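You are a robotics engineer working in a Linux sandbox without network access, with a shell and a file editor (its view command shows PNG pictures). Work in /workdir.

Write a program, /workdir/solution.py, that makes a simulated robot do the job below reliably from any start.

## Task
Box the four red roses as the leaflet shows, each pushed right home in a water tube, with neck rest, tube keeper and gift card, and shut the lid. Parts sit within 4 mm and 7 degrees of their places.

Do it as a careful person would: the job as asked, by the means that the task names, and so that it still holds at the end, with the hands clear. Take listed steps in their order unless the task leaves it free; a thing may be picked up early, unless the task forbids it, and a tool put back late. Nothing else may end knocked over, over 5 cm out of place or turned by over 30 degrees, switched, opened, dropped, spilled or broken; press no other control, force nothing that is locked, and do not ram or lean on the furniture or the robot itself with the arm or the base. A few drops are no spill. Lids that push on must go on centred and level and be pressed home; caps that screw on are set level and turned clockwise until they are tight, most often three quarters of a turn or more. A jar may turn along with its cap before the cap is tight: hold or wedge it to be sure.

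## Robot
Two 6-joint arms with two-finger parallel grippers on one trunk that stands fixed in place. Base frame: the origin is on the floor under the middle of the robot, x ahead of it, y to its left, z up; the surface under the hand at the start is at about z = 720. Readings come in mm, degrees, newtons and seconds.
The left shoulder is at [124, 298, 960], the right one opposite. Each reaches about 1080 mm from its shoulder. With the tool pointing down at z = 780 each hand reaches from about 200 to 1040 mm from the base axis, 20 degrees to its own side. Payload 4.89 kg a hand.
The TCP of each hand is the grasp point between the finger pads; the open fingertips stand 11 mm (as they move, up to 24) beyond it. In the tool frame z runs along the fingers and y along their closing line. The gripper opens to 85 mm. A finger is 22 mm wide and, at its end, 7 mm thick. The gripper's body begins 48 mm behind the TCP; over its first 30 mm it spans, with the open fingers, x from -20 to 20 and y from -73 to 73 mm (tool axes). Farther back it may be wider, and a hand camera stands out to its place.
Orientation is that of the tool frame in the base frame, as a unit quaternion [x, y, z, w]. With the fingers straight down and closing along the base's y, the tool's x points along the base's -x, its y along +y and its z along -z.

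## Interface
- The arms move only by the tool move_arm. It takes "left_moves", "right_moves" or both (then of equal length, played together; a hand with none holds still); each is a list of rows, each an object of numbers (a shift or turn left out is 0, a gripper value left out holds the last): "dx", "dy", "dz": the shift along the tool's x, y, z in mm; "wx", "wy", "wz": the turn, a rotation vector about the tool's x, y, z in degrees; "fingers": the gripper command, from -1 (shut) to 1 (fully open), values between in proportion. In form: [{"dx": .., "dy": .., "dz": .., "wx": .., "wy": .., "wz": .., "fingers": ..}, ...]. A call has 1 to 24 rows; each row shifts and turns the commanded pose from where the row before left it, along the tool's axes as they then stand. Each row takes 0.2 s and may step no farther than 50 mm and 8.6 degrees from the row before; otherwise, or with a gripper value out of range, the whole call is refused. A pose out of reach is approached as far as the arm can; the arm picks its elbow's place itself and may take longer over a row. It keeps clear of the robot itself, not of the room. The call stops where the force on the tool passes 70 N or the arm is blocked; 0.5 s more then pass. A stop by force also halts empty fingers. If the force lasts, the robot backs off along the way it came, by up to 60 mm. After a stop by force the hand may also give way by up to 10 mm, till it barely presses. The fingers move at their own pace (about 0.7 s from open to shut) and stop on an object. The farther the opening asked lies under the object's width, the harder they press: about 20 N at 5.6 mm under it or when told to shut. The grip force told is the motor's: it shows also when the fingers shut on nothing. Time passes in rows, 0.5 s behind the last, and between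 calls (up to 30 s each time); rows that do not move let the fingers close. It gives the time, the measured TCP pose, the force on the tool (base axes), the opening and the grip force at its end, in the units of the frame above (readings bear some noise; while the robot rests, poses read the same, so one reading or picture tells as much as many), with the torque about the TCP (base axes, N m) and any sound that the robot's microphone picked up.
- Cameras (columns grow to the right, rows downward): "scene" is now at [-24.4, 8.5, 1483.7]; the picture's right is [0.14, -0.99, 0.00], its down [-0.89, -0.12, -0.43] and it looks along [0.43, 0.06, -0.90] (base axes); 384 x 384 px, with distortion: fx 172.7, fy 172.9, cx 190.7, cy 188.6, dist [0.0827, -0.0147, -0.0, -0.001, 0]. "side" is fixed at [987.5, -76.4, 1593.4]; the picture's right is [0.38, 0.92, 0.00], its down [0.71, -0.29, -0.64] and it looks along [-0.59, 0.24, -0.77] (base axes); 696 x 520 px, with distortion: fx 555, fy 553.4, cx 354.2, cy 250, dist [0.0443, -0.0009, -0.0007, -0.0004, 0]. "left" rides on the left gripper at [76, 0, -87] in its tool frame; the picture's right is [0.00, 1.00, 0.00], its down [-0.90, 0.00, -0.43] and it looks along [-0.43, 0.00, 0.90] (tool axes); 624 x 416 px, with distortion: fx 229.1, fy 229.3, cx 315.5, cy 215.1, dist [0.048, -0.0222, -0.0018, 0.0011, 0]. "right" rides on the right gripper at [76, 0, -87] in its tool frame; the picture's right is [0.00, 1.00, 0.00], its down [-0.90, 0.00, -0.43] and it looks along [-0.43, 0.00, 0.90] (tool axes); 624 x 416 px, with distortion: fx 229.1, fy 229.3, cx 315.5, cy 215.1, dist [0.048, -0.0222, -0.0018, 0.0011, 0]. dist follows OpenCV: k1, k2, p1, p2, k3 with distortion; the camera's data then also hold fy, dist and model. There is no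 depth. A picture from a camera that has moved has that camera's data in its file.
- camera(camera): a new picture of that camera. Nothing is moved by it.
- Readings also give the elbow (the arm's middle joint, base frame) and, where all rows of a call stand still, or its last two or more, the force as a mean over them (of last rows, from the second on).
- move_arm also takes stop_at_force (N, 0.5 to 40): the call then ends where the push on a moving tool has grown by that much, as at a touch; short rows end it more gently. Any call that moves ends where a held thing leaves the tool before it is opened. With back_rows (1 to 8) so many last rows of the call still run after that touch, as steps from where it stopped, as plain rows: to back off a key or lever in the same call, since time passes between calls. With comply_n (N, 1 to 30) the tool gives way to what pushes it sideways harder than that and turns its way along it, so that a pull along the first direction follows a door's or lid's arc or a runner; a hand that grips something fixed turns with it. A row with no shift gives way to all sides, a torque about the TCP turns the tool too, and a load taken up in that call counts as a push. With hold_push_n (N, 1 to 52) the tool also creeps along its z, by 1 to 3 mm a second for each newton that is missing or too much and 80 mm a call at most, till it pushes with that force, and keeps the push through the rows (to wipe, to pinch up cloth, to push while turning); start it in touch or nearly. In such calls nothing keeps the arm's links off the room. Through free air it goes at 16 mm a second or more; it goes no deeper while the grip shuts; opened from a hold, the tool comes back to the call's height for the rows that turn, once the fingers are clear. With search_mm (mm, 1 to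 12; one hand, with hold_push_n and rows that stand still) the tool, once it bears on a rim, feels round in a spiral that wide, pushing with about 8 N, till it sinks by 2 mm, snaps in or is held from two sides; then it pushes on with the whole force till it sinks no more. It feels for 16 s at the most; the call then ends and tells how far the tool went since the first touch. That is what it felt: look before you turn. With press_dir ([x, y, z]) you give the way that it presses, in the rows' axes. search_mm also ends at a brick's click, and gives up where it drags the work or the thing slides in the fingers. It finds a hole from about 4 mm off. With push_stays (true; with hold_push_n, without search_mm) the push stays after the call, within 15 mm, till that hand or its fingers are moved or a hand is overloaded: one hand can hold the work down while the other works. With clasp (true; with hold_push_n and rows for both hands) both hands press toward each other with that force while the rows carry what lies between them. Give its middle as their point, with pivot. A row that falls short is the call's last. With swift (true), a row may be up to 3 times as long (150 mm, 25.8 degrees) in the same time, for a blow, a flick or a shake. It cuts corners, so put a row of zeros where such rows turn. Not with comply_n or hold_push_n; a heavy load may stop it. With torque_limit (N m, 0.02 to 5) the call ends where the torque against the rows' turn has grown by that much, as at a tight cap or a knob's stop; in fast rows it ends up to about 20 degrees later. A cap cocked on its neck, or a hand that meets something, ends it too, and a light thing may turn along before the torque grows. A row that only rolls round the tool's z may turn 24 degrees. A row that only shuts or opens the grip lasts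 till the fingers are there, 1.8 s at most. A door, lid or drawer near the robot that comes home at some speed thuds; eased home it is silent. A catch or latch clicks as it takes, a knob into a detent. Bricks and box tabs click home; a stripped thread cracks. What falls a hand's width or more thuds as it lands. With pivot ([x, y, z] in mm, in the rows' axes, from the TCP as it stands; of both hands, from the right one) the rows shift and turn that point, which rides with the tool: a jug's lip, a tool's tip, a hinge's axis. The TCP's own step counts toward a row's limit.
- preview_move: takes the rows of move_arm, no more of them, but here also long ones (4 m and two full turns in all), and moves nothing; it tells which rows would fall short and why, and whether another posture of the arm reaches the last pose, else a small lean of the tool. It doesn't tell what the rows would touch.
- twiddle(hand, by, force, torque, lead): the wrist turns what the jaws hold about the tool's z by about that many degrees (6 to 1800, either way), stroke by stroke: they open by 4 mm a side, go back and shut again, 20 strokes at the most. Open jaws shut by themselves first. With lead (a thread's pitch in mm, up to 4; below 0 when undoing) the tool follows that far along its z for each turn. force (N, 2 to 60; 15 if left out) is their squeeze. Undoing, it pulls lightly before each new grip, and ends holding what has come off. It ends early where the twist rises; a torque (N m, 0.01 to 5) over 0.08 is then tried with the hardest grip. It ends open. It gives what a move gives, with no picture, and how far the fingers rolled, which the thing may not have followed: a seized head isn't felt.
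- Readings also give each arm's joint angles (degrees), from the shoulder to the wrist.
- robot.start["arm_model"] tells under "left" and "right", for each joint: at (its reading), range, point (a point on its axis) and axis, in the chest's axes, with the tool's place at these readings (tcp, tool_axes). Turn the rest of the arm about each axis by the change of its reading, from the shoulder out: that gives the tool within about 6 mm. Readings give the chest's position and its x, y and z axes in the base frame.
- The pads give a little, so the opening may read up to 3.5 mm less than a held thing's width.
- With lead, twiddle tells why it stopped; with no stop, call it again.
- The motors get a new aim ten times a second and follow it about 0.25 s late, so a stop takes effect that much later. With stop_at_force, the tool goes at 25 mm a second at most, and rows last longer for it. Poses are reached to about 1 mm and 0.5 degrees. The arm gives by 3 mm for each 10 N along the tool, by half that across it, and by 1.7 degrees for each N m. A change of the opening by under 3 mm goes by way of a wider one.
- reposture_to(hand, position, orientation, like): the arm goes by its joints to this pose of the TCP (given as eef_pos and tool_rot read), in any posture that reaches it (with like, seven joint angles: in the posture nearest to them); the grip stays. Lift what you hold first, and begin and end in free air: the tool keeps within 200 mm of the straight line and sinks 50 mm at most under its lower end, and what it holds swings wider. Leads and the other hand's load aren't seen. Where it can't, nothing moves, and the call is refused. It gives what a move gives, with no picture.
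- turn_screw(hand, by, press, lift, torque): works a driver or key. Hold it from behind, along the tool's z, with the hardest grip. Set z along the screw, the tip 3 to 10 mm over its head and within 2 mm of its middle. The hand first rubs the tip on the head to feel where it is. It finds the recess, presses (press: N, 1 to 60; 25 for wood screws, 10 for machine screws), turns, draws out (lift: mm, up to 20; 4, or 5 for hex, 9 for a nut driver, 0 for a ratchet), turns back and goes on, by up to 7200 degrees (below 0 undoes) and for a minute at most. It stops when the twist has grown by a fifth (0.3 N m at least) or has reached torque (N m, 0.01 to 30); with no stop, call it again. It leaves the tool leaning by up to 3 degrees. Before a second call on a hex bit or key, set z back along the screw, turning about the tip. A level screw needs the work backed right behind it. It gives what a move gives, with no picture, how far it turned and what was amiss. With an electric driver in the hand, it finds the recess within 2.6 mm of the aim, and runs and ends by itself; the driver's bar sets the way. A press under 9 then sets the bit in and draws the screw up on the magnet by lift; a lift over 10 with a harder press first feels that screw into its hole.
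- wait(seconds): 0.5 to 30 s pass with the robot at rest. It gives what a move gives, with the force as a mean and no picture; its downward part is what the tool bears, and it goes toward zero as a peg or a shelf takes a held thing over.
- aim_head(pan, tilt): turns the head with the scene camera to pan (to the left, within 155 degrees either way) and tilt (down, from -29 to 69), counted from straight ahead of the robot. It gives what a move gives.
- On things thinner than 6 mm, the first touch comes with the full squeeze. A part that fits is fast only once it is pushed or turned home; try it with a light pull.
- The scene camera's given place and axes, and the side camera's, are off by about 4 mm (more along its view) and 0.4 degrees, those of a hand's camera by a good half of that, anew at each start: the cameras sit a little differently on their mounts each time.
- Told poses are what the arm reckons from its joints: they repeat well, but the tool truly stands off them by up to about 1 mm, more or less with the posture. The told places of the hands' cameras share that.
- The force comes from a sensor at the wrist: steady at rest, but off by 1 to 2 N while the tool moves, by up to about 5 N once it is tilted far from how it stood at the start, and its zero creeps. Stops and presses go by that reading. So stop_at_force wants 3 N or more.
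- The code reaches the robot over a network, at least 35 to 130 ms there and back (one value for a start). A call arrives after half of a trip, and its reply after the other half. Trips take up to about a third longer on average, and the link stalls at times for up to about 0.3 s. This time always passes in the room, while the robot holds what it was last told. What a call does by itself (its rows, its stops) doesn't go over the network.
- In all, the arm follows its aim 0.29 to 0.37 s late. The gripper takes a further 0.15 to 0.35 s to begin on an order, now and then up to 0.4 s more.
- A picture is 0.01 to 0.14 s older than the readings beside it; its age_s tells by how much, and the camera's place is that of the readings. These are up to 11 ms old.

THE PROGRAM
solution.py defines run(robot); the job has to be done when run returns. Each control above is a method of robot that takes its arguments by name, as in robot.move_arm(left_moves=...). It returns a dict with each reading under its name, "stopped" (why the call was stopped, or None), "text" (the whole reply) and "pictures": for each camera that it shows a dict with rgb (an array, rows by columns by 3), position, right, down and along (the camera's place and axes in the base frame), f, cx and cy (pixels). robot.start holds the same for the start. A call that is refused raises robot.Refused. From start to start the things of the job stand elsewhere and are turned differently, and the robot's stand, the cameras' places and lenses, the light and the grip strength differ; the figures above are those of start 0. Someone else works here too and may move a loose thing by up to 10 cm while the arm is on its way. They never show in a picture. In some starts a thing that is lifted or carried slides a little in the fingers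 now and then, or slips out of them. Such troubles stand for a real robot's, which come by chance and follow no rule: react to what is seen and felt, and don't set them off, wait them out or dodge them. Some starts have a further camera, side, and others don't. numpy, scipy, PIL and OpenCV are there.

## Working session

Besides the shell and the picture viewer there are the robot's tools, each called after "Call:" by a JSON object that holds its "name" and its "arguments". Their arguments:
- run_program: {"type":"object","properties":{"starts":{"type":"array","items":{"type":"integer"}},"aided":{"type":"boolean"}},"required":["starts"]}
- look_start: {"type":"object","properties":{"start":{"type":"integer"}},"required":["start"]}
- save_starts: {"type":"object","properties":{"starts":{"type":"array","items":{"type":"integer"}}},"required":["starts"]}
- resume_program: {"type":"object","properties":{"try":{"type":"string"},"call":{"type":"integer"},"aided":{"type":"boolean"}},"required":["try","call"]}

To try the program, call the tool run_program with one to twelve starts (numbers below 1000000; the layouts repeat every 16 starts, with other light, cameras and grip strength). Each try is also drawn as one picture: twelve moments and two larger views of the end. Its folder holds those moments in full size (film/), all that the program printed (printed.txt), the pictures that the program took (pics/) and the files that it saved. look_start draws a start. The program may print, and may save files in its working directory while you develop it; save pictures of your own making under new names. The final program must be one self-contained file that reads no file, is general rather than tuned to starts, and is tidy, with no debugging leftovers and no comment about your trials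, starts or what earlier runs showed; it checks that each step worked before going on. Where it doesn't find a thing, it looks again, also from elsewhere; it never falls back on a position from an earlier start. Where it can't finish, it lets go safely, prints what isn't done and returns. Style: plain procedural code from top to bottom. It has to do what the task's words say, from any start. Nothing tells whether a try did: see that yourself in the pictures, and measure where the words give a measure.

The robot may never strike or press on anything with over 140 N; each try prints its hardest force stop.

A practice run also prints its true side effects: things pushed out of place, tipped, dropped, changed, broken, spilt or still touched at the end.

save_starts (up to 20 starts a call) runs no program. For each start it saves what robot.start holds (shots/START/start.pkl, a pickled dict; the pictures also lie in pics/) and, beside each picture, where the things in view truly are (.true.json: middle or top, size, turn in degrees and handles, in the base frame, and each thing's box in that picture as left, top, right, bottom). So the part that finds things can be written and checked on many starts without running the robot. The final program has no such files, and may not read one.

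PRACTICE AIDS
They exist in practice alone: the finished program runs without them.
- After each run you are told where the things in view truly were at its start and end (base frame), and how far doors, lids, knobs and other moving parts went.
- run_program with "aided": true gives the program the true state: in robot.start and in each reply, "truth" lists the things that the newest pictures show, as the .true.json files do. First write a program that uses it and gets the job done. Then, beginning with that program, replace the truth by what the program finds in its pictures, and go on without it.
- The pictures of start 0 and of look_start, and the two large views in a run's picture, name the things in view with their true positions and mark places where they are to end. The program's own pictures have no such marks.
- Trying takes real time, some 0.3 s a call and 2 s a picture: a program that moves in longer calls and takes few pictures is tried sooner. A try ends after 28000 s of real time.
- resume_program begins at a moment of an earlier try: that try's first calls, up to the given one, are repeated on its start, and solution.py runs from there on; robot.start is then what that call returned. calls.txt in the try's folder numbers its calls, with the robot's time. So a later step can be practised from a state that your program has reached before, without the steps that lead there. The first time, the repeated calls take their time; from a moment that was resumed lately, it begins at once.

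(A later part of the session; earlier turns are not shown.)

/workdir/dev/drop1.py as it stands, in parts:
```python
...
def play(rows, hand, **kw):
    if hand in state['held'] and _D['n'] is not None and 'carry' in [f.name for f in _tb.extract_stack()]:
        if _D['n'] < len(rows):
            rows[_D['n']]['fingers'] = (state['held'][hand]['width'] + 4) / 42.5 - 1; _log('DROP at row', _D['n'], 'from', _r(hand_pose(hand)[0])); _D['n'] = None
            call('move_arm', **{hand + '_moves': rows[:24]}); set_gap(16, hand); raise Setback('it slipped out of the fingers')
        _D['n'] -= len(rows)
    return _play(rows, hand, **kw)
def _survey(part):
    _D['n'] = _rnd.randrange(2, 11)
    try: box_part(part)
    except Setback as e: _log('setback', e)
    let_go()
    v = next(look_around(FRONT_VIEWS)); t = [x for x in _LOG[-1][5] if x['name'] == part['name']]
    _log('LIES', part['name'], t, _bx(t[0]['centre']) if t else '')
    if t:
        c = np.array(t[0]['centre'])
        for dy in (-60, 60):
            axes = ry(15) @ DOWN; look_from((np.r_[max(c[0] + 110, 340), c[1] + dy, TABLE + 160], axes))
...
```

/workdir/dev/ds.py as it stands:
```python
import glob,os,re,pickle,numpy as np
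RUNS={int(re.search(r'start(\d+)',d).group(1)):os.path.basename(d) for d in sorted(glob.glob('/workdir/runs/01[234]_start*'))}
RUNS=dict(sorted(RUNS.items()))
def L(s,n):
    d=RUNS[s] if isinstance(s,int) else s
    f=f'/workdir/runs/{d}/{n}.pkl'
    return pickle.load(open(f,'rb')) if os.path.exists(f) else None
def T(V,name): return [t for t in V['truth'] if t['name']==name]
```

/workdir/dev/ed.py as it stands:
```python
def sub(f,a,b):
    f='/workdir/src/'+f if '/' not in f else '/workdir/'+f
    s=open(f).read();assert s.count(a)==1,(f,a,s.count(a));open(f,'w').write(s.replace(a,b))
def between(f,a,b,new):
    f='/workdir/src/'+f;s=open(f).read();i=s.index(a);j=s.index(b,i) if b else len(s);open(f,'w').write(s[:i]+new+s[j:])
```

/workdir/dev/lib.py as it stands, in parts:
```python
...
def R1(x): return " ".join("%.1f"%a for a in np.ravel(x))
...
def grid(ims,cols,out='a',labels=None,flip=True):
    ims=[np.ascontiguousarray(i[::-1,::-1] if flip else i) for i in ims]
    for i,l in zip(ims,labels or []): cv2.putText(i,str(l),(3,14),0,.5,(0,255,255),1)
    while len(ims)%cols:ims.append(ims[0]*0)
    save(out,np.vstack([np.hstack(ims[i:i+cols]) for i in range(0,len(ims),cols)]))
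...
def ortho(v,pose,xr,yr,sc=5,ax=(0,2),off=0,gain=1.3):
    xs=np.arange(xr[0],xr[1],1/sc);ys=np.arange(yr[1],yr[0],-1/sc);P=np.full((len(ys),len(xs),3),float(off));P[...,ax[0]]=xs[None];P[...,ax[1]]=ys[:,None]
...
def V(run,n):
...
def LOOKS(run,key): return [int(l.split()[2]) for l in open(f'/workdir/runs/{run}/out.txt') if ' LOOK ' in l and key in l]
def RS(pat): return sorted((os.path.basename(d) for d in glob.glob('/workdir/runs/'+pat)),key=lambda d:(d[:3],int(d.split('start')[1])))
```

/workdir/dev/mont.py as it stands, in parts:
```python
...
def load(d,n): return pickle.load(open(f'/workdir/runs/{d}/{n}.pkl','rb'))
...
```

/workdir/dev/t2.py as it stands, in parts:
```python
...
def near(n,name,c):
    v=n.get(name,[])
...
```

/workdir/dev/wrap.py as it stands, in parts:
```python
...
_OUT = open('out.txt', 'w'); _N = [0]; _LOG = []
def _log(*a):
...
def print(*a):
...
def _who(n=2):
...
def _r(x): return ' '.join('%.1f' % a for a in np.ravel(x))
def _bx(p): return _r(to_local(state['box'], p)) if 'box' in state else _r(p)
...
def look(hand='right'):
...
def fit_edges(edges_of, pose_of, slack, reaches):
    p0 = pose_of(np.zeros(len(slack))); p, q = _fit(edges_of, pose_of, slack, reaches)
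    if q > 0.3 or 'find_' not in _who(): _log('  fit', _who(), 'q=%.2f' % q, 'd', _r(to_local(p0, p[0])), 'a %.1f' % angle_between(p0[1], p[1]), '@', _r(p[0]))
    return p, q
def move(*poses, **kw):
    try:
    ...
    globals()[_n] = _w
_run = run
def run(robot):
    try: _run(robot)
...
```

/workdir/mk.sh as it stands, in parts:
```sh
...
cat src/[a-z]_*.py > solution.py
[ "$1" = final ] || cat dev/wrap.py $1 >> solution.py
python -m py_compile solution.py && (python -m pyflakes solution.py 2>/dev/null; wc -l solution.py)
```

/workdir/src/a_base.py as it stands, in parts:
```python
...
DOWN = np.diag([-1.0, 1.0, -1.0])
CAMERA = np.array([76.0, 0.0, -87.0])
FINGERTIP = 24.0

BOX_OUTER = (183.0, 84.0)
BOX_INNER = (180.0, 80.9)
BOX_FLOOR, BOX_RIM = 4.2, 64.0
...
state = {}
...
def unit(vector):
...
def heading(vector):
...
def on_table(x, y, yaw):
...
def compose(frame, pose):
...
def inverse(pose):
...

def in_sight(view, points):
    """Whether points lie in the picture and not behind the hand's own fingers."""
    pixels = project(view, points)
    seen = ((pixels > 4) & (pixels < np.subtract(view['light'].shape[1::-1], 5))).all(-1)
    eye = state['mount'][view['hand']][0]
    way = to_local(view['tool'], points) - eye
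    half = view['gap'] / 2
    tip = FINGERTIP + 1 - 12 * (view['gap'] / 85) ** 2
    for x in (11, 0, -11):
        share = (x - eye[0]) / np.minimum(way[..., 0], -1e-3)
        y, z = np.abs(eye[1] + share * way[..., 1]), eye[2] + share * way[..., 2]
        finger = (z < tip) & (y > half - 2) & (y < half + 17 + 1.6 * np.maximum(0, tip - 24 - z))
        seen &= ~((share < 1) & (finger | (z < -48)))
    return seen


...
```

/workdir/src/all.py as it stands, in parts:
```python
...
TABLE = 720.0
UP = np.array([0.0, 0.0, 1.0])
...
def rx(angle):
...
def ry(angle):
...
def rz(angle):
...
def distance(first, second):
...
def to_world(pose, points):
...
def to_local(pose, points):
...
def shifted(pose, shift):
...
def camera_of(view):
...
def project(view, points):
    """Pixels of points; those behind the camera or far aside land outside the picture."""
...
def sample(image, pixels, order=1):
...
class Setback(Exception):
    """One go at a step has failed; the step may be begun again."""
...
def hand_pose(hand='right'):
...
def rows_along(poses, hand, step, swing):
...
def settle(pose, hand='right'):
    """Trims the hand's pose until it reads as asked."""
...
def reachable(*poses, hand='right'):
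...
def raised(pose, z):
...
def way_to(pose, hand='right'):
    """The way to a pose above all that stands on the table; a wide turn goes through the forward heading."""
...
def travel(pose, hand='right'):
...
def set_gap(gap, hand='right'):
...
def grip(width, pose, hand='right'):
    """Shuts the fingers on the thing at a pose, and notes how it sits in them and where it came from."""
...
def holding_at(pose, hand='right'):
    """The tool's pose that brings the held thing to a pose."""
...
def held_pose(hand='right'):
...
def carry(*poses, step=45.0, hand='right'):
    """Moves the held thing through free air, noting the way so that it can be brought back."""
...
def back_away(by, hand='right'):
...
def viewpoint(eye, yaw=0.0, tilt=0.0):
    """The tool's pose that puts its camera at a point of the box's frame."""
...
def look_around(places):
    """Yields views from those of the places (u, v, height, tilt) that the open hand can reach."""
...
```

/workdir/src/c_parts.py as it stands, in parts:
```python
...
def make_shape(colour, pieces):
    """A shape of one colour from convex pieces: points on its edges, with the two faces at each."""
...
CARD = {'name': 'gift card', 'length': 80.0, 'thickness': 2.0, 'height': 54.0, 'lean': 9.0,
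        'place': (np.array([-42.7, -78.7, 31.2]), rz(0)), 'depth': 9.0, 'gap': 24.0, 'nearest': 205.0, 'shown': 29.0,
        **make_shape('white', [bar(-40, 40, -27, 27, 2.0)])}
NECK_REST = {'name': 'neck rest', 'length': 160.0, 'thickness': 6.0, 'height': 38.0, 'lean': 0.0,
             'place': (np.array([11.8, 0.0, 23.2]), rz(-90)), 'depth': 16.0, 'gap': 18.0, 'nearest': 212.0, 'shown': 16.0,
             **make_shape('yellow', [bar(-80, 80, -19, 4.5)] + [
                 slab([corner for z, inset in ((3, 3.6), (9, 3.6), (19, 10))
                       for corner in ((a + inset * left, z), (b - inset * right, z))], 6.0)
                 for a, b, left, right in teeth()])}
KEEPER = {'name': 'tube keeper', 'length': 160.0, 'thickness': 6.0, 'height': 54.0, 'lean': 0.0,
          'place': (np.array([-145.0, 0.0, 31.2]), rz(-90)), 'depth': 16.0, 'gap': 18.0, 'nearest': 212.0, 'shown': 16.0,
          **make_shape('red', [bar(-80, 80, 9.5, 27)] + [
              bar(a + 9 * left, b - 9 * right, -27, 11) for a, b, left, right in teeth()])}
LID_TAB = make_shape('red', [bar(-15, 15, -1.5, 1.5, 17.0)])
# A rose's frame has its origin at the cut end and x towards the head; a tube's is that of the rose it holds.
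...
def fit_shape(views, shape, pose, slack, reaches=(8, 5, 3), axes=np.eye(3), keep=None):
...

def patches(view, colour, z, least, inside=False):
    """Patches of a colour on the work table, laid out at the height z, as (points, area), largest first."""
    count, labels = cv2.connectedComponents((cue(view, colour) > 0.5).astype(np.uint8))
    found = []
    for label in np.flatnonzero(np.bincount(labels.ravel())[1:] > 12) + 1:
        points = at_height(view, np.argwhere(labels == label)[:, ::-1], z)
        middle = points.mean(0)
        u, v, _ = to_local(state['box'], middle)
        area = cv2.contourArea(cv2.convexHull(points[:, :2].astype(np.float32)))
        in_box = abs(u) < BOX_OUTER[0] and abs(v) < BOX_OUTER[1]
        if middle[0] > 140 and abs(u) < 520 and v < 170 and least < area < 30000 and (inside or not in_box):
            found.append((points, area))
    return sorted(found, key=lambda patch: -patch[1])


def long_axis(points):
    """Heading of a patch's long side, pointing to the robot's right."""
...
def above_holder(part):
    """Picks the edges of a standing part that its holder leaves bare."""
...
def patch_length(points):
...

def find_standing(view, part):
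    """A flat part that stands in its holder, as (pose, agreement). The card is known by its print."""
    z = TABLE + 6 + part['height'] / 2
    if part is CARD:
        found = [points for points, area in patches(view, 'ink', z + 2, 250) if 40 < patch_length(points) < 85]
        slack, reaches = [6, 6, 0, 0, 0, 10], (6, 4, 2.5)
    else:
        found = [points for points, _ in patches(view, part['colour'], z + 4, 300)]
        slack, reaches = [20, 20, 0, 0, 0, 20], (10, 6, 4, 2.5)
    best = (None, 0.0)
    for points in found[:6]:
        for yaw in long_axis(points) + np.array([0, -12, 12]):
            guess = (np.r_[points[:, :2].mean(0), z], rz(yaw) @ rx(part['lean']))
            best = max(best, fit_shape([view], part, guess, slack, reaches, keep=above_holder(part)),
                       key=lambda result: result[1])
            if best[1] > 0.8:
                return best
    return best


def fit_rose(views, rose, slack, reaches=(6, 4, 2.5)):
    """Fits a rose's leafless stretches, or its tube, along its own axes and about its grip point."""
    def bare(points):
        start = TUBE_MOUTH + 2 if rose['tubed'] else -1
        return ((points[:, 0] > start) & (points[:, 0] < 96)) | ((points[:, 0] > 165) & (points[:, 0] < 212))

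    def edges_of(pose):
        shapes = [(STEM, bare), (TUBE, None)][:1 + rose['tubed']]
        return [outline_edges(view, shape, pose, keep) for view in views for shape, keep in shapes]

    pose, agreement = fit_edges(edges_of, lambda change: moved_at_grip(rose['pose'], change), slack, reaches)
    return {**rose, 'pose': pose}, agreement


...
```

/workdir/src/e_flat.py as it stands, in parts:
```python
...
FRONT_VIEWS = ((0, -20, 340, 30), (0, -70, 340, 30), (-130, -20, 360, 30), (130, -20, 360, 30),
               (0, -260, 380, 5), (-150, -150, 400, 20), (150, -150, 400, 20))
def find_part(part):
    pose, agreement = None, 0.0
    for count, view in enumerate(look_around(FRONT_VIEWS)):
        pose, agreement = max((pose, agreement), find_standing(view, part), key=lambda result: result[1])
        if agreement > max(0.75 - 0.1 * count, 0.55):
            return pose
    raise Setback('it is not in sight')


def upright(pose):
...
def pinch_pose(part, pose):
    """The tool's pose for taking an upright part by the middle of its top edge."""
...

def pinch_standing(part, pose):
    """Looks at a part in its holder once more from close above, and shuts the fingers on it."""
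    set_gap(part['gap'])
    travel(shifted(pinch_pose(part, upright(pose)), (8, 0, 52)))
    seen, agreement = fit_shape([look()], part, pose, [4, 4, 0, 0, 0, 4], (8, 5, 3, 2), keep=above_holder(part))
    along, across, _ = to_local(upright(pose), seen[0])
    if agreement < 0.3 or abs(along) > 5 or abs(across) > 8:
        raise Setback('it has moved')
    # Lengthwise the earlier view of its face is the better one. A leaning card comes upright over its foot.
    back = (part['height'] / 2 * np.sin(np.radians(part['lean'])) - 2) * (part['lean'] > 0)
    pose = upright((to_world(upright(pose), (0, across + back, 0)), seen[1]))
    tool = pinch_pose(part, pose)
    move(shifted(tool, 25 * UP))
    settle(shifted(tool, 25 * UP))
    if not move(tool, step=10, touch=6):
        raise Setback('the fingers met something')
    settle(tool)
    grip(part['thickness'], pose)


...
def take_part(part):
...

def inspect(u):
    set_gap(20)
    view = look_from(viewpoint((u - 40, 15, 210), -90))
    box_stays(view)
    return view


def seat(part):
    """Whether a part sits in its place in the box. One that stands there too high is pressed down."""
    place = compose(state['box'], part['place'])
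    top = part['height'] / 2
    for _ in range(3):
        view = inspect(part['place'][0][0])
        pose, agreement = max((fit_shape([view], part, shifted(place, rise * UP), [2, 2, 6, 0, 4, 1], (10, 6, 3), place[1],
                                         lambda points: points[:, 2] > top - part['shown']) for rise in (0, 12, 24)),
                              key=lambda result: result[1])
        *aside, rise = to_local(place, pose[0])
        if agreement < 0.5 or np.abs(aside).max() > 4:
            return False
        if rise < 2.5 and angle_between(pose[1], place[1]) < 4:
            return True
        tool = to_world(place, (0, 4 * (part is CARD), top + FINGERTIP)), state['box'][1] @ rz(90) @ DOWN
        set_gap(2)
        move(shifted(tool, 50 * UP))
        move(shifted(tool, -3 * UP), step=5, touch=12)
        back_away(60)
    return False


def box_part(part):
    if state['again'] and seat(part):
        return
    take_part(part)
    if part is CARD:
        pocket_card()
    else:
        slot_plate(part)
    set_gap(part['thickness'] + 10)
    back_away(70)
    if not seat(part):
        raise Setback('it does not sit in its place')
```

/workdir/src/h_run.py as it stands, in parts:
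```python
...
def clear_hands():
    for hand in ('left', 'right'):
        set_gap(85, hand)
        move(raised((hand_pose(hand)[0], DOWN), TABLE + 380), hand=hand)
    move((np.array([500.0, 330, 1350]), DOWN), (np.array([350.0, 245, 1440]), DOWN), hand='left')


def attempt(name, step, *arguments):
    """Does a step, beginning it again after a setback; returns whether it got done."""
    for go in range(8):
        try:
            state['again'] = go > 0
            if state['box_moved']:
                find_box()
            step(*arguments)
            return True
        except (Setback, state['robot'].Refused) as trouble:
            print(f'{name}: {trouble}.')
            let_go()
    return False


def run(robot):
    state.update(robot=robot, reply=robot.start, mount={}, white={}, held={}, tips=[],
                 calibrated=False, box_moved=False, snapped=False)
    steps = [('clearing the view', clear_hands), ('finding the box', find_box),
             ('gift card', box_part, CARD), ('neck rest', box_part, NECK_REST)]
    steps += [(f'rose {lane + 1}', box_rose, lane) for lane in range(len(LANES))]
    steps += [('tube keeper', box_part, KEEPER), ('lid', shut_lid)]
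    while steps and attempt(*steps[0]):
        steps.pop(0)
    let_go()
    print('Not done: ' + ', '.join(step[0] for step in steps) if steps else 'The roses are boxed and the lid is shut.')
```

View /workdir/pics/a.png

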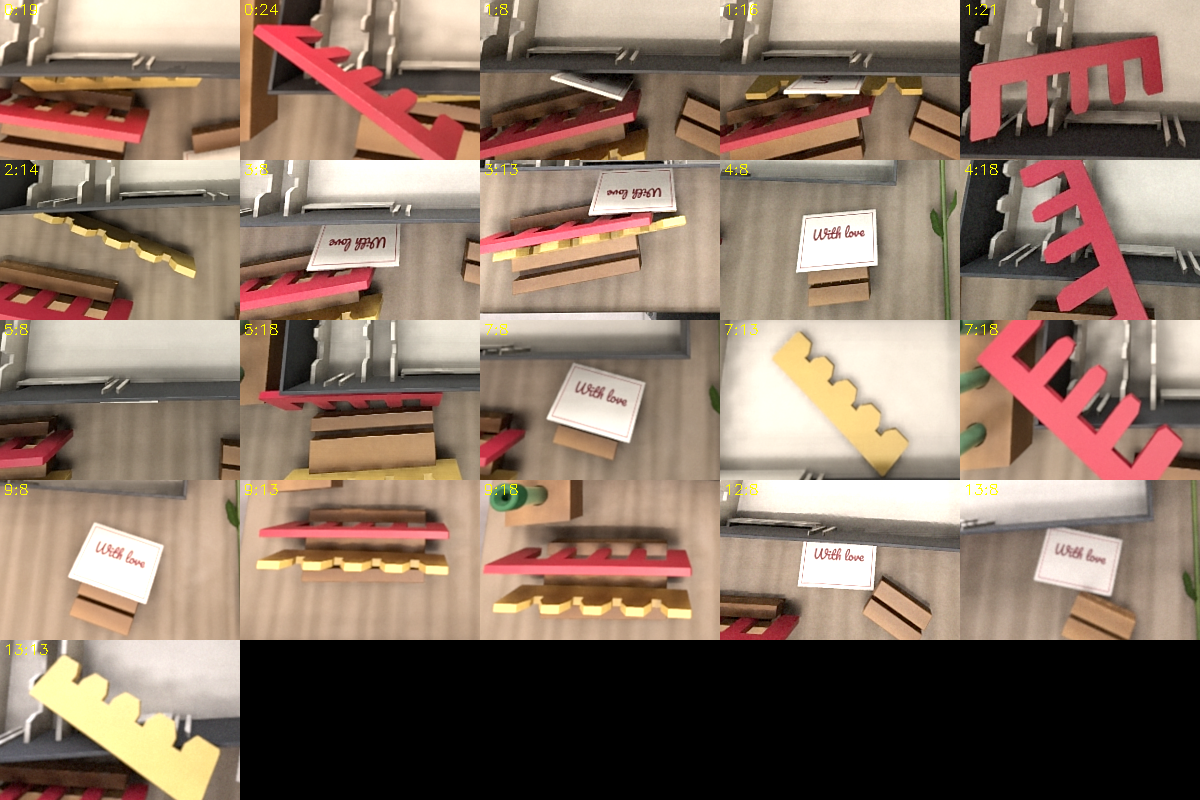

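```bash
cd /workdir/dev && python - <<'E'
from ed import *
between('c_parts.py','def find_standing','def fit_rose','''def marks(view, part, z):
    """Patches that may belong to a flat part, the likeliest first. The card is known by its print."""
    colour, length = ('ink', 58) if part is CARD else (part['colour'], part['length'])
    found = [points for points, _ in patches(view, colour, z, 250, inside=True)
             if 0.55 < patch_length(points) / length < 1.6]
    return sorted(found, key=lambda points: abs(patch_length(points) - length))


def find_standing(view, part):
    """A flat part that stands in its holder, as (pose, agreement)."""
    z = TABLE + 6 + part['height'] / 2
    slack, reaches = ([6, 6, 0, 0, 0, 10], (6, 4, 2.5)) if part is CARD else ([20, 20, 0, 0, 0, 20], (10, 6, 4, 2.5))
    best = (None, 0.0)
    for points in marks(view, part, z + 3)[:6]:
        for yaw in long_axis(points) + np.array([0, -12, 12]):
            guess = (np.r_[points[:, :2].mean(0), z], rz(yaw) @ rx(part['lean']))
            best = better(best, fit_shape([view], part, guess, slack, reaches, keep=above_holder(part)))
            if best[1] > 0.8:
                return best
    return best


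def fit_fallen(views, part, near):
    """A flat part in any attitude near a point, from two views, as (pose, agreement)."""
    rays = []
    for view in views:
        found = [points for points in marks(view, part, near[2]) if distance(points.mean(0), near) < 70]
        if not found:
            return None, 0.0
        points = min(found, key=lambda points: distance(points.mean(0), near))
        rays.append((camera_of(view)[0], points.mean(0) - camera_of(view)[0]))
    (eye, way), (other_eye, other_way) = rays
    middle = eye + way * np.linalg.lstsq(np.c_[way, -other_way], other_eye - eye, rcond=None)[0][0]
    middle[2] = np.clip(middle[2], TABLE, TABLE + 90)
    guesses = [(middle, rz(long_axis(points)) @ ry(pitch) @ rx(roll))
               for pitch in (0, -18, 18) for roll in range(-75, 90 if part is CARD else 270, 30)]
    rough = [fit_shape(views, part, guess, [12, 12, 12, 15, 12, 10], (14, 8, 5), guess[1]) for guess in guesses]
    return better(*(fit_shape(views, part, pose, [5, 5, 5, 8, 5, 5], (8, 5, 3), pose[1])
                    for pose, _ in sorted(rough, key=lambda result: -result[1])[:4]))


''')
sub('c_parts.py','def patches(view','''def better(*results):
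    """Of results (pose, agreement), the one that agrees best."""
    return max(results, key=lambda result: result[1])


def patches(view''')
sub('e_flat.py',"max((pose, agreement), find_standing(view, part), key=lambda result: result[1])","better((pose, agreement), find_standing(view, part))")
sub('e_flat.py',"""max((fit_shape([view], part, shifted(place, rise * UP), [2, 2, 6, 0, 4, 1], (10, 6, 3), place[1],
                                         lambda points: points[:, 2] > top - part['shown']) for rise in (0, 12, 24)),
                              key=lambda result: result[1])""","""better(*(
            fit_shape([view], part, shifted(place, rise * UP), [2, 2, 6, 0, 4, 1], (10, 6, 3), place[1],
                      lambda points: points[:, 2] > top - part['shown']) for rise in (0, 12, 24)))""")
E
cat > e23.py <<'E'
from lib import *
P={p['name']:p for p in (CARD,NECK_REST,KEEPER)};out={}
for r in RS('021_*')[int(sys.argv[1])::2]:
    lines=open(f'../runs/{r}/out.txt').read().split('\n')
    for i,l in enumerate(lines):
        if 'LIES' in l:
            n=int(lines[i+1].split()[2]);w=V(r,n-1);vs=[V(r,n),V(r,n+1)];name=l.split('LIES ')[1].split(' [')[0];t=T(vs[0],name)[0];part=P[name]
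            m=[int(distance(p.mean(0)[:2],t['centre'][:2])) for p in marks(w,part,TABLE+30)]
            sp,sq=find_standing(w,part)
            t0=time.time();pose,q=fit_fallen(vs,part,np.r_[t['centre'][:2],TABLE+30]);out[r,n]=(name,pose,q)
            print(r[9:],n,name[:4],'marks',m,'stand %.2f'%sq,int(distance(sp[0],t['centre'])) if sp else '','| q %.2f'%q,*((R1(pose[0]-t['centre']),'tilt %.0f/%d'%(np.degrees(np.arccos(pose[1][2,2])),t['tilt'])) if pose else ()),'%.0fs'%(time.time()-t0))
pickle.dump(out,open(f'fallen{sys.argv[1]}.pkl','wb'))
E
export OMP_NUM_THREADS=1 OPENBLAS_NUM_THREADS=1; python e23.py 0 > o0.txt & python e23.py 1 > o1.txt; wait; cat o0.txt o1.txt | sort -n
```

```text
0 19 neck marks [6] stand 0.51 5 | q 0.90 -4.2 0.0 -2.6 tilt 157/29 9s
0 24 tube marks [28] stand 0.41 55 | q 0.00 0s
0 9 gift marks [4, 477] stand 0.83 2 | q 0.97 -0.0 -0.3 1.5 tilt 0/2 5s
1 16 neck marks [] stand 0.00  | q 0.00 0s
1 21 tube marks [14] stand 0.42 1 | q 0.86 -0.8 -0.6 0.0 tilt 85/88 10s
1 8 gift marks [469] stand 0.05 462 | q 0.00 0s
2 14 neck marks [20] stand 0.54 35 | q 0.56 -6.5 -18.4 12.7 tilt 12/0 9s
2 19 tube marks [9] stand 0.77 3 | q 0.92 -0.0 0.7 -1.6 tilt 8/8 9s
2 9 gift marks [5, 295, 214, 214] stand 0.71 1 | q 0.97 0.2 -0.1 2.7 tilt 2/4 5s
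3 13 neck marks [] stand 0.00  | q 0.82 0.7 1.0 1.0 tilt 15/15 10s
3 18 tube marks [14] stand 0.89 0 | q 0.74 0.9 0.3 8.1 tilt 4/0 10s
3 8 gift marks [2, 463, 229, 322] stand 0.81 14 | q 0.90 -4.5 0.5 0.3 tilt 26/46 4s
4 13 neck marks [1] stand 0.96 0 | q 0.87 -0.5 0.0 -0.8 tilt 1/0 8s
4 18 tube marks [19] stand 0.26 28 | q 0.82 0.2 0.6 0.2 tilt 98/98 9s
4 8 gift marks [338, 369, 11, 388, 30] stand 0.43 24 | q 1.00 0.1 0.3 0.3 tilt 109/109 4s
5 13 neck marks [1] stand 0.98 1 | q 0.90 -0.5 -0.0 0.2 tilt 5/0 9s
5 18 tube marks [6] stand 0.41 21 | q 0.77 -6.1 0.6 -13.8 tilt 21/26 9s
5 8 gift marks [182] stand 0.12 175 | q 0.00 0s
7 13 neck marks [3] stand 0.27 19 | q 0.95 0.2 0.8 2.1 tilt 78/90 9s
7 18 tube marks [28] stand 0.22 46 | q 0.76 0.2 0.5 -0.9 tilt 90/90 8s
7 8 gift marks [11, 460, 435, 244] stand 0.46 454 | q 1.00 0.3 -0.3 1.3 tilt 116/115 5s
9 13 neck marks [13] stand 0.78 15 | q 0.77 -4.1 -0.5 -0.8 tilt 169/0 9s
9 18 tube marks [17] stand 0.75 16 | q 0.88 -0.7 0.6 -0.4 tilt 1/0 11s
9 8 gift marks [13] stand 0.22 26 | q 1.00 -0.8 0.0 1.0 tilt 109/109 4s
12 16 neck marks [7] stand 0.95 0 | q 0.65 -3.6 0.6 -1.0 tilt 12/0 8s
12 21 tube marks [9] stand 0.99 0 | q 0.88 -0.0 0.6 4.9 tilt 3/0 9s
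12 8 gift marks [12, 322] stand 0.50 32 | q 0.90 -6.4 0.6 -1.0 tilt 69/90 4s
13 13 neck marks [10] stand 0.28 35 | q 0.82 -0.9 0.7 1.6 tilt 111/111 8s
13 18 tube marks [5] stand 0.82 3 | q 0.85 -0.5 0.2 -0.8 tilt 7/7 8s
13 8 gift marks [14, 439, 462, 444, 312] stand 0.35 459 | q 0.92 -0.6 -0.5 0.6 tilt 89/90 5s
```

```bash
cd /workdir/dev && cat > e24.py <<'E'
from lib import *
out={**pickle.load(open('fallen0.pkl','rb')),**pickle.load(open('fallen1.pkl','rb'))}
ims=[]
def feat(v,pose):
    if to_local(pose,camera_of(v)[0])[1]>0: pose=(pose[0],pose[1]@rz(180))
    xs,zs=np.meshgrid(np.arange(-30,30.1,.5),np.arange(-15,15.1,.5))
    g=sample(v['light'][...,1],project(v,to_world(pose,np.stack([xs,0*xs,zs],-1))));w=np.clip(0.9-g/np.percentile(g,80),0,1)
    mx,mz=(w*xs).sum()/w.sum(),(w*zs).sum()/w.sum()
    ims.append(ortho(v,pose,(-42,42),(-29,29),2.5))
    return 'x %.1f z %.1f xz %.1f'%(mx,mz,(w*(xs-mx)*(zs-mz)).sum()/w.sum())
for (r,n),(name,pose,q) in sorted(out.items()):
    if name=='gift card' and q>0.8:
        t=T(V(r,n),name)[0]
        if r[9:] in('4','7','9','12','13') and pose[1][0,2]<0: pose=(pose[0],pose[1]@rx(180))
        if r[9:] in('0','2'): continue
        print(r,[feat(V(r,k),pose) for k in (n,n+1)])
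for r in RS('020_*')[:6]:
    v=V(r,LOOKS(r,'find_part')[0]);pose,q=find_standing(v,CARD);print(r,feat(v,pose))
grid(ims,6,flip=False)
E
python e24.py
```

```text
021_start12 ['x 0.4 z 10.5 xz -2.5', 'x 0.2 z 10.4 xz -4.1']
021_start13 ['x -2.3 z 5.8 xz -10.4', 'x -2.1 z 6.1 xz -9.5']
021_start3 ['x -1.6 z -3.6 xz -4.0', 'x -2.9 z -2.9 xz -5.0']
021_start4 ['x -1.1 z 6.0 xz -6.8', 'x -0.2 z 5.9 xz -4.1']
021_start7 ['x -3.2 z 6.2 xz 0.4', 'x -2.5 z 6.5 xz 0.2']
021_start9 ['x -2.0 z 5.9 xz -9.5', 'x -1.2 z 5.6 xz -9.2']
020_start0 x -2.3 z 2.2 xz 1.9
020_start1 x 1.6 z -3.9 xz -18.6
020_start3 x 2.8 z -4.7 xz -18.2
020_start4 x -1.0 z 0.2 xz -15.2
020_start5 x 0.1 z -1.0 xz -21.0
020_start6 x -1.9 z 1.1 xz -17.3
```

View /workdir/pics/a.png

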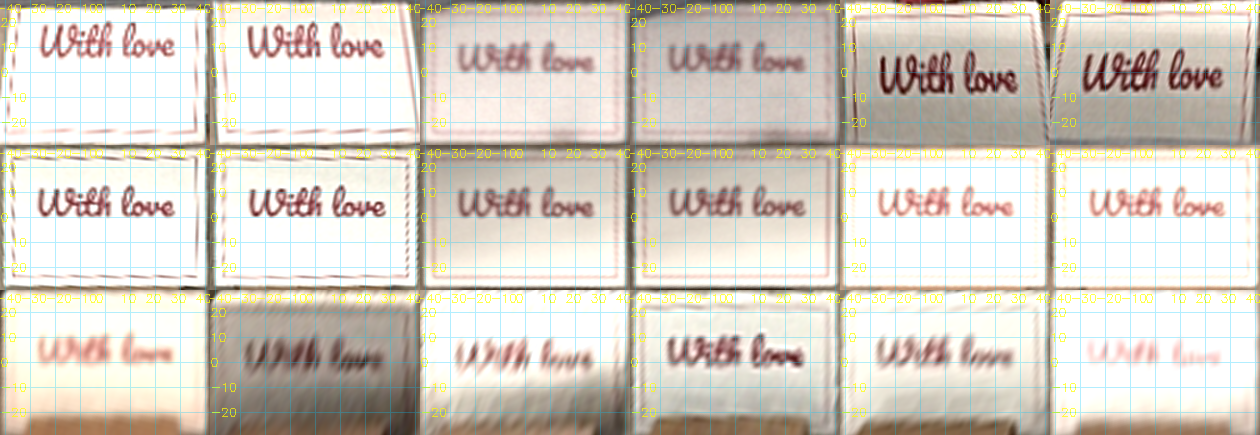

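```bash
cd /workdir/dev && python - <<'E'
from ed import *
sub('a_base.py',"tip = FINGERTIP + 1 - 12 * (view['gap'] / 85) ** 2","tip = fingertip(view['gap']) + 1")
sub('a_base.py',"def in_sight(view, points):",'''def fingertip(gap):
    """How far the fingertips stand beyond the TCP at an opening."""
    return FINGERTIP - 12.5 * (gap / 85) ** 2


def in_sight(view, points):''')
sub('c_parts.py',"if 0.55 < patch_length(points) / length < 1.6]","if 0.4 < patch_length(points) / length < 1.6]")
between('c_parts.py','def fit_fallen','def fit_rose','''def crossing(rays):
    """The point nearest to rays (eye, point on the ray)."""
    across = [np.eye(3) - np.outer(unit(point - eye), unit(point - eye)) for eye, point in rays]
    return np.linalg.lstsq(sum(across), sum(a @ eye for a, (eye, _) in zip(across, rays)), rcond=None)[0]


def print_height(view, pose):
    """How far above the card's middle its print lies; it belongs in the upper half."""
    xs, zs = np.meshgrid(np.arange(-28.0, 29), np.arange(-16.0, 17))
    pixels = project(view, to_world(pose, np.stack([xs, 0 * xs, zs], -1)))
    redness = np.log((sample(view['light'][..., 0], pixels) + 0.01) / (sample(view['light'][..., 1], pixels) + 0.01))
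    ink = np.maximum(redness - np.median(redness) - 0.05, 0)
    return (ink * zs).sum() / (ink.sum() + 1)


def fit_fallen(views, part, near):
    """A flat part in any attitude near a point, from several views, as (pose, agreement)."""
    rays, yaws = [], []
    for view in views:
        for points in [points for points in marks(view, part, near[2]) if distance(points.mean(0), near) < 70][:1]:
            rays.append((camera_of(view)[0], points.mean(0)))
            yaws.append((len(points), long_axis(points)))
    if not rays:
        return None, 0.0
    middle = crossing(rays) if len(rays) > 1 else rays[0][1]
    middle[2] = np.clip(middle[2], TABLE, TABLE + 90)
    guesses = [(middle, rz(max(yaws)[1]) @ ry(pitch) @ rx(roll))
               for pitch in (0, -18, 18) for roll in range(-90, 90 if part is CARD else 270, 30)]
    rough = [fit_shape(views, part, guess, [12, 12, 12, 15, 12, 10], (14, 8, 5), guess[1]) for guess in guesses]
    pose, agreement = better(*(fit_shape(views, part, pose, [5, 5, 5, 8, 5, 5], (8, 5, 3), pose[1])
                               for pose, _ in sorted(rough, key=lambda result: -result[1])[:4]))
    if part is CARD and sum(print_height(view, pose) for view in views) < 0:
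        pose = pose[0], pose[1] @ rx(180)
    return pose, agreement


''')
sub('c_parts.py',"""'shown': 29.0,
""","""'shown': 29.0,
        'holds': (-29, 29), 'holder': (31, 17, 8),
""")
sub('c_parts.py',"""'shown': 16.0,
             **make_shape('yellow'""","""'shown': 16.0,
             'holds': (-34, 34, -69, 69), 'holder': (57, 17, 9),
             **make_shape('yellow'""")
sub('c_parts.py',"""'shown': 16.0,
          **make_shape('red'""","""'shown': 16.0,
          'holds': (-34, 34, -69, 69), 'holder': (57, 17, 9),
          **make_shape('red'""")
sub('c_parts.py',"LID_TAB = ","FLAT_PARTS = (CARD, NECK_REST, KEEPER)\nLID_TAB = ")
sub('e_flat.py',"""    pinch_standing(part, pose)
    carry(shifted(hand_pose(), 25 * UP), step=8)
""","""    pinch_standing(part, pose)
    state['homes'][part['name']] = held_pose()
    carry(shifted(hand_pose(), 25 * UP), step=8)
""")
sub('e_flat.py',"""    if state['again'] and seat(part):
        return
    take_part(part)
    if part is CARD:""","""    if state['again'] and seat(part):
        return
    if not (state['again'] and take_fallen(part)):
        take_part(part)
    if part is CARD:""")
sub('e_flat.py',"""def inspect(u):
    set_gap(20)
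""","""def inspect(u):
    move(raised(hand_pose(), TABLE + 130))
    set_gap(20)
""")
sub('h_run.py',"""        move(raised((hand_pose(hand)[0], DOWN), TABLE + 380), hand=hand)
    move((np.array([500.0, 330, 1350]), DOWN), (np.array([350.0, 245, 1440]), DOWN), hand='left')
""","""        move(raised((hand_pose(hand)[0], DOWN), TABLE + 380), hand=hand)
    move(*LEFT_ASIDE, hand='left')
    state['left_out'] = False
""")
sub('h_run.py',"""            if state['box_moved']:
""","""            if state['left_out']:
                clear_hands()
            if state['box_moved']:
""")
sub('h_run.py',"""held={}, tips=[],
                 calibrated=False, box_moved=False, snapped=False)
    steps = [('clearing the view', clear_hands), ('finding the box', find_box),
             ('gift card', box_part, CARD), ('neck rest', box_part, NECK_REST)]""","""held={}, homes={}, tips=[],
                 left_out=True, calibrated=False, box_moved=False, snapped=False)
    steps = [('finding the box', find_box), ('gift card', box_part, CARD), ('neck rest', box_part, NECK_REST)]""")
sub('a_base.py',"FINGERTIP = 24.0\n","""FINGERTIP = 24.0
LEFT_ASIDE = ((np.array([500.0, 330, 1350]), DOWN), (np.array([350.0, 245, 1440]), DOWN))
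RIGHT_ASIDE = (np.array([430.0, -400, 1120]), DOWN)
""")
E
cat > ../src/e_g.py <<'E'


# ---------------------------------------------------------------- a flat part that has fallen

def hand_points(gap):
    """Points on the outside of the gripper and its camera, in the tool's frame."""
    backs = np.r_[0:100:6, 100:200:15]
    widths = np.interp(backs, (0, 36, 45, 72, 110), (11, 11, 19, 20, 42))
    outers = np.interp(backs, (0, 30, 45, 60, 90, 110), np.r_[gap / 2 + np.array([7, 13, 25, 32, 32]), 42])
    points = [(x, side * y, fingertip(gap) - back) for back, width, outer in zip(backs, widths, outers)
              for x in np.linspace(-width, width, 7) for y in np.linspace(gap / 2, outer, 4) for side in (1, -1)]
    return np.r_[points, [CAMERA + (x, y, 12) for x in (-15, 15) for y in (-25, 0, 25)]]


def obstacles(part):
    """What is known to be in the way of taking a part, as blocks (pose, half sizes). The table comes first."""
    def in_box(middle, half, axes=np.eye(3)):
        return compose(state['box'], (np.array(middle, float), axes)), half

    blocks = [(on_table(0, 0, 0), (2000, 2000, 0)), (on_table(0, 0, 0), (160, 700, 70)),
              in_box((0, 115.5, 142), (BOX_OUTER[0], 85, 4), rx(68))]
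    for side in (1, -1):
        blocks += [in_box((0, side * 82.5, 0), (BOX_OUTER[0], 2, BOX_RIM)),
                   in_box((side * 181.5, 0, 0), (2, BOX_OUTER[1], BOX_RIM))]
    blocks += [in_box((u, 0, 0), (2, BOX_INNER[1], 34)) for u in (-168, -121, -94.5)]
    for other in FLAT_PARTS:
        home, size = state['homes'].get(other['name']), (other['length'] / 2, 4, other['height'] / 2)
        if home:
            blocks.append(((np.r_[home[0][:2], TABLE + other['holder'][2]], upright(home)[1]), other['holder']))
        if other['name'] in state['done']:
            blocks.append((compose(state['box'], other['place']), size))
        elif home and other is not part:
            blocks.append((home, size))
    return blocks


def clearance(pose, points, blocks):
    world = to_world(pose, points)
    return min((np.abs(to_local(block, world)) - half).max(-1).min() for block, half in blocks)


def backed(tool, by):
    return shifted(tool, -by * tool[1][:, 2])


def survey(part, near):
    """Looks at a place from all sides that can be reached, for a part that lies there."""
    u, v, _ = to_local(state['box'], near)
    places = [(u + du, v + dv, height, tilt) for du, dv, height, tilt in
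              ((90, -20, 240, 15), (0, 120, 270, 35), (-90, -20, 240, 15), (0, -130, 250, -5))]
    return fit_fallen(list(look_around([place for place in places if clearance(
        viewpoint(place[:3], tilt=place[3]), hand_points(85), obstacles(part)) > 25])), part, near)


def find_anywhere(part):
    tried = []
    for view in look_around(FRONT_VIEWS + ((-80, 40, 400, 10), (80, 40, 400, 10))):
        for other in FLAT_PARTS:
            if other is not part and other['name'] not in state['homes']:
                pose, agreement = find_standing(view, other)
                if agreement > 0.7:
                    state['homes'][other['name']] = pose
        found = [points.mean(0) for points in marks(view, part, TABLE + 30)]
        for near in [near for near in found if near[0] > 165 and distance(near, state['box'][0]) < 330][:2]:
            if all(distance(near, other) > 40 for other in tried):
                tried.append(near)
                pose, agreement = survey(part, near)
                if agreement > 0.55:
                    return pose
    raise Setback('it is not in sight')


def facing_forward(pose):
    """A flat part's pose, or that of its other face, whichever keeps the right hand nearer its forward heading."""
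    return pose[0], pose[1] @ rz(180 * (pose[1][0, 0] > 0.3))


def pinch_free(part, pose, gap):
    """Takes a part by its top edge, along the tool's axis; the pose is the one it will have between the pads."""
    tool = pinch_pose(part, pose)
    move(backed(tool, 30))
    settle(backed(tool, 30))
    move(tool, step=5, touch=4)
    if to_local(tool, hand_pose()[0])[2] < -part['depth'] / 3:
        back_away(30)
        raise Setback('the fingers met something')
    grip(part['thickness'], pose)


def pinch_fallen(part, pose, blocks):
    """Takes a part that stands or leans with its top edge free; returns whether there was room for that."""
    gap, reach = part['thickness'] + 10, (part['height'] - part['depth']) / 2
    pose = facing_forward(pose)
    for twist in (0, 10, -10, 20, -20, 28, -28):
        axes = pose[1] @ rx(twist)
        between = (to_world(pose, (0, 0, reach)) - reach * axes[:, 2], axes)
        tool = pinch_pose(part, between)
        if (axes[2, 2] > 0.6 and min(clearance(backed(tool, by), hand_points(gap), blocks) for by in (0, 25)) > 1.5
                and reachable(*way_to(backed(tool, 60)), tool)):
            set_gap(gap)
            travel(backed(tool, 60))
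            pinch_free(part, between, gap)
            carry(backed(hand_pose(), 25), step=8)
            carry(raised(hand_pose(), TABLE + 160), step=25)
            return True
    return False


def edge_grips(part, pose, blocks):
    """Tool poses with room around them that span a lying part from edge to edge, beside its middle."""
    into = -pose[1][:, 1] * np.sign(pose[1][2, 1])
    gap, grips = part['height'] + 12, []
    for lean in (0, 15, -15):
        for along in part['holds']:
            for closing in (pose[1][:, 2], -pose[1][:, 2]):
                axes = np.c_[np.cross(closing, into), closing, into] @ ry(lean)
                tool = to_world(pose, (along, 0, 0)) - fingertip(gap) * axes[:, 2], axes
                if axes[2, 2] < -0.7 and axes[0, 0] < 0.5 and min(
                        clearance(backed(tool, by), hand_points(gap), blocks) for by in (4, 25)) > 2.5:
                    grips.append(tool)
    return grips


def offering(tool, pose):
    """The left hand's way from a grip on a lying part to holding it upright before the right hand."""
    grasp = compose(inverse(tool), pose)
    top = grasp[1][:, 2]
    place = np.array([min(state['box'][0][0], 420), 40, TABLE + 330])
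    for towards in (-60, -40, -75):
        level = rz(towards - heading(DOWN @ top)) @ DOWN
        axes = rz(towards) @ ry(-90) @ rz(-towards) @ level
        offer = place - axes @ grasp[0], axes
        way = [raised(backed(tool, 25), TABLE + 260), (offer[0] + (0, 60, 0), DOWN), (offer[0] + (0, 60, 0), level), offer]
        if reachable(*way_to(backed(tool, 60), 'left'), tool, *way, hand='left'):
            return way


def hand_over(part, pose, tool, way):
    """The left hand picks a lying part up and holds it upright; the right one takes it from there."""
    gap = part['height'] + 12
    set_gap(gap, 'left')
    travel(backed(tool, 60), 'left')
    move(backed(tool, 14), step=10, touch=5, hand='left')
    settle(backed(tool, 14), 'left')
    touched = not move(backed(tool, -8), step=2, touch=3.5, hand='left')
    if to_local(tool, hand_pose('left')[0])[2] < -6:
        raise Setback('the fingers met something')
    if touched:
        settle(backed((hand_pose('left')[0], tool[1]), 0.5 * (fingertip(part['height']) - fingertip(gap))), 'left')
    grip(part['height'], pose, 'left')
    carry(backed(hand_pose('left'), 25), step=8, hand='left')
    carry(*way, hand='left')
    pose = facing_forward(held_pose('left'))
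    set_gap(20)
    hover = backed(pinch_pose(part, upright(pose)), 60)
    away = unit(hand_pose('left')[1][:, 2] * (1, 1, 0))
    move(shifted(hover, 200 * away + 30 * UP))
    views = []
    for aside in (110, 60, 0):
        move(shifted(hover, aside * away + (30 - aside / 4) * UP))
        views.append(look())
    pose, agreement = fit_shape(views, part, pose, [4, 6, 3, 4, 4, 4], (16, 10, 6, 3), pose[1])
    if agreement < 0.4:
        raise Setback('it is not in the left hand')
    pinch_free(part, pose, 20)
    set_gap(gap + 6, 'left')
    back_away(70, 'left')
    move(shifted(hand_pose('left'), (0, 130, 0)), (hand_pose('left')[0] + (0, 200, 60), way[2][1]), *LEFT_ASIDE, hand='left')
    state['left_out'] = False


def way_out(part, pose, blocks):
    """The shift that takes a part that cannot be gripped to where it can."""
    u, v, _ = to_local(state['box'], pose[0])
    inside = abs(u) < BOX_OUTER[0] and abs(v) < BOX_OUTER[1]
    if abs(pose[1][2, 1]) > 0.7 and not inside:
        flat = np.r_[pose[0][:2], TABLE + 5], upright(pose)[1] @ rx(90)
        for by in (20, 35, 50, 70):
            for shift in [by * rz(yaw)[:, 0] for yaw in range(0, 360, 30)]:
                there = shifted(flat, shift)
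                if clearance(there, part['points'], blocks[1:]) > 4 and edge_grips(part, there, blocks):
                    return shift
    return -25 * state['box'][1][:, 1] * (np.sign(v) if inside else 1)


def drag(part, pose, blocks):
    """Presses the shut fingertips on a part and draws it away from what hems it in."""
    shift = way_out(part, pose, blocks)
    lying = abs(pose[1][2, 1]) > 0.7
    point = to_world(pose, (0, 0, {'gift card': -10 * np.sign(pose[1][2, 2]), 'neck rest': -4, 'tube keeper': 14}[part['name']]
                            if lying else part['height'] / 2 * np.sign(pose[1][2, 2])))
    for lean, off in ((0, 0), (0, 8), (15, 8), (25, 8), (35, 9)):
        for yaw in (0, 180, 90, -90):
            axes = rz(heading(shift)) @ ry(lean) @ rz(yaw) @ DOWN
            tool = backed((point + rz(heading(shift)) @ ry(lean) @ (off, 0, 0), axes), FINGERTIP)
            if (axes[0, 0] < 0.5 and clearance(shifted(tool, 6 * UP), hand_points(0), blocks) > 1
                    and reachable(*way_to(shifted(tool, 40 * UP)), tool, shifted(tool, shift))):
                set_gap(0)
                travel(shifted(tool, 40 * UP))
                move(shifted(tool, -10 * UP), step=3, touch=3)
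                play(rows_along([shifted(hand_pose(), shift)], 'right', 4, 8), 'right',
                     hold_push_n=5, press_dir=list(-UP @ axes))
                move(shifted(hand_pose(), 60 * UP), step=15)
                return point + shift
    raise Setback('there is no room to get at it')


def take_fallen(part):
    """Takes a part however it lies. Returns False, and leaves it, if it stands in its holder."""
    pose = find_anywhere(part)
    for _ in range(4):
        if pose[1][2, 2] > 0.96 and abs(pose[0][2] - TABLE - 6.5 - part['height'] / 2) < 3:
            return False
        blocks = obstacles(part)
        if pinch_fallen(part, pose, blocks):
            break
        grips = edge_grips(part, pose, blocks)
        grips = grips[state['again'] // 2 % max(len(grips), 1):] + grips
        tool, way = next(((tool, way) for tool in grips for way in [offering(tool, pose)] if way), (None, None))
        if way:
            travel(RIGHT_ASIDE)
            state['left_out'] = True
            move(*LEFT_ASIDE[::-1], hand='left')
            hand_over(part, pose, tool, way)
            break
        pose, agreement = survey(part, drag(part, pose, blocks))
        if agreement < 0.55:
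            pose = find_anywhere(part)
    else:
        raise Setback('it cannot be gripped as it lies')
    if part['name'] in state['homes']:
        home = holding_at(state['homes'][part['name']])
        state['held']['right']['trail'] = [home, raised(home, TABLE + 160)]
    return True
E
python - <<'E'
from ed import *
sub('e_g.py',"def pinch_free(part, pose, gap):","def pinch_free(part, pose):")
sub('e_g.py',"pinch_free(part, between, gap)","pinch_free(part, between)")
sub('e_g.py',"pinch_free(part, pose, 20)","pinch_free(part, pose)")
sub('h_run.py',"state['again'] = go > 0","state['again'] = go")
sub('h_run.py',"homes={}, tips=[],","homes={}, done=[], tips=[],")
sub('h_run.py',"        steps.pop(0)\n","        state['done'].append(steps.pop(0)[0])\n")
sub('dev/wrap.py',"if q > 0.3 or 'find_' not in _who():","if (q > 0.3 or 'find_' not in _who()) and 'fit_fallen' not in _who():")
sub('dev/wrap.py',"_run = run\n","""_ff = fit_fallen
def fit_fallen(views, part, near):
    p, q = _ff(views, part, near); t = [x for x in (_LOG[-1][5] or []) if x['name'] == part['name']]
    _log('  FALLEN', len(views), 'q=%.2f' % q, *(('box', _bx(p[0]), 'tilt %.0f' % np.degrees(np.arccos(p[1][2, 2])), 'yaw %.0f' % heading(p[1][:, 0])) if p else ()),
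         *(('| err', _r(p[0] - t[0]['centre']), 'tilt', t[0]['tilt']) if t and p else ())); return p, q
for _n in ('drag', 'hand_over', 'pinch_free'):
    def _w(*a, _f=globals()[_n], _n=_n):
        _log('  ->', _n); return _f(*a)
    globals()[_n] = _w
_run = run
""")
s=open('drop1.py').read();i=s.index('def _survey')
open('drop2.py','w').write(s[:i]+'''def run(robot):
    state.update(robot=robot, reply=robot.start, mount={}, white={}, held={}, homes={}, done=[], tips=[], left_out=True, calibrated=False, box_moved=False, snapped=False, again=False)
    _rnd.seed(int(robot.start['pictures']['scene']['rgb'].sum()))
    attempt('box', find_box)
    try:
        for part in (CARD, NECK_REST, KEEPER):
            _D['n'] = _rnd.randrange(2, 11)
            if not attempt(part['name'], box_part, part): break
            state['done'].append(part['name'])
    except Exception: _OUT.write(_tb.format_exc()); _OUT.flush()
    _pk.dump(_LOG, open('log.pkl', 'wb'))
''')
E
cd .. && ./mk.sh dev/drop2.py
```

```text
1616 solution.py
```

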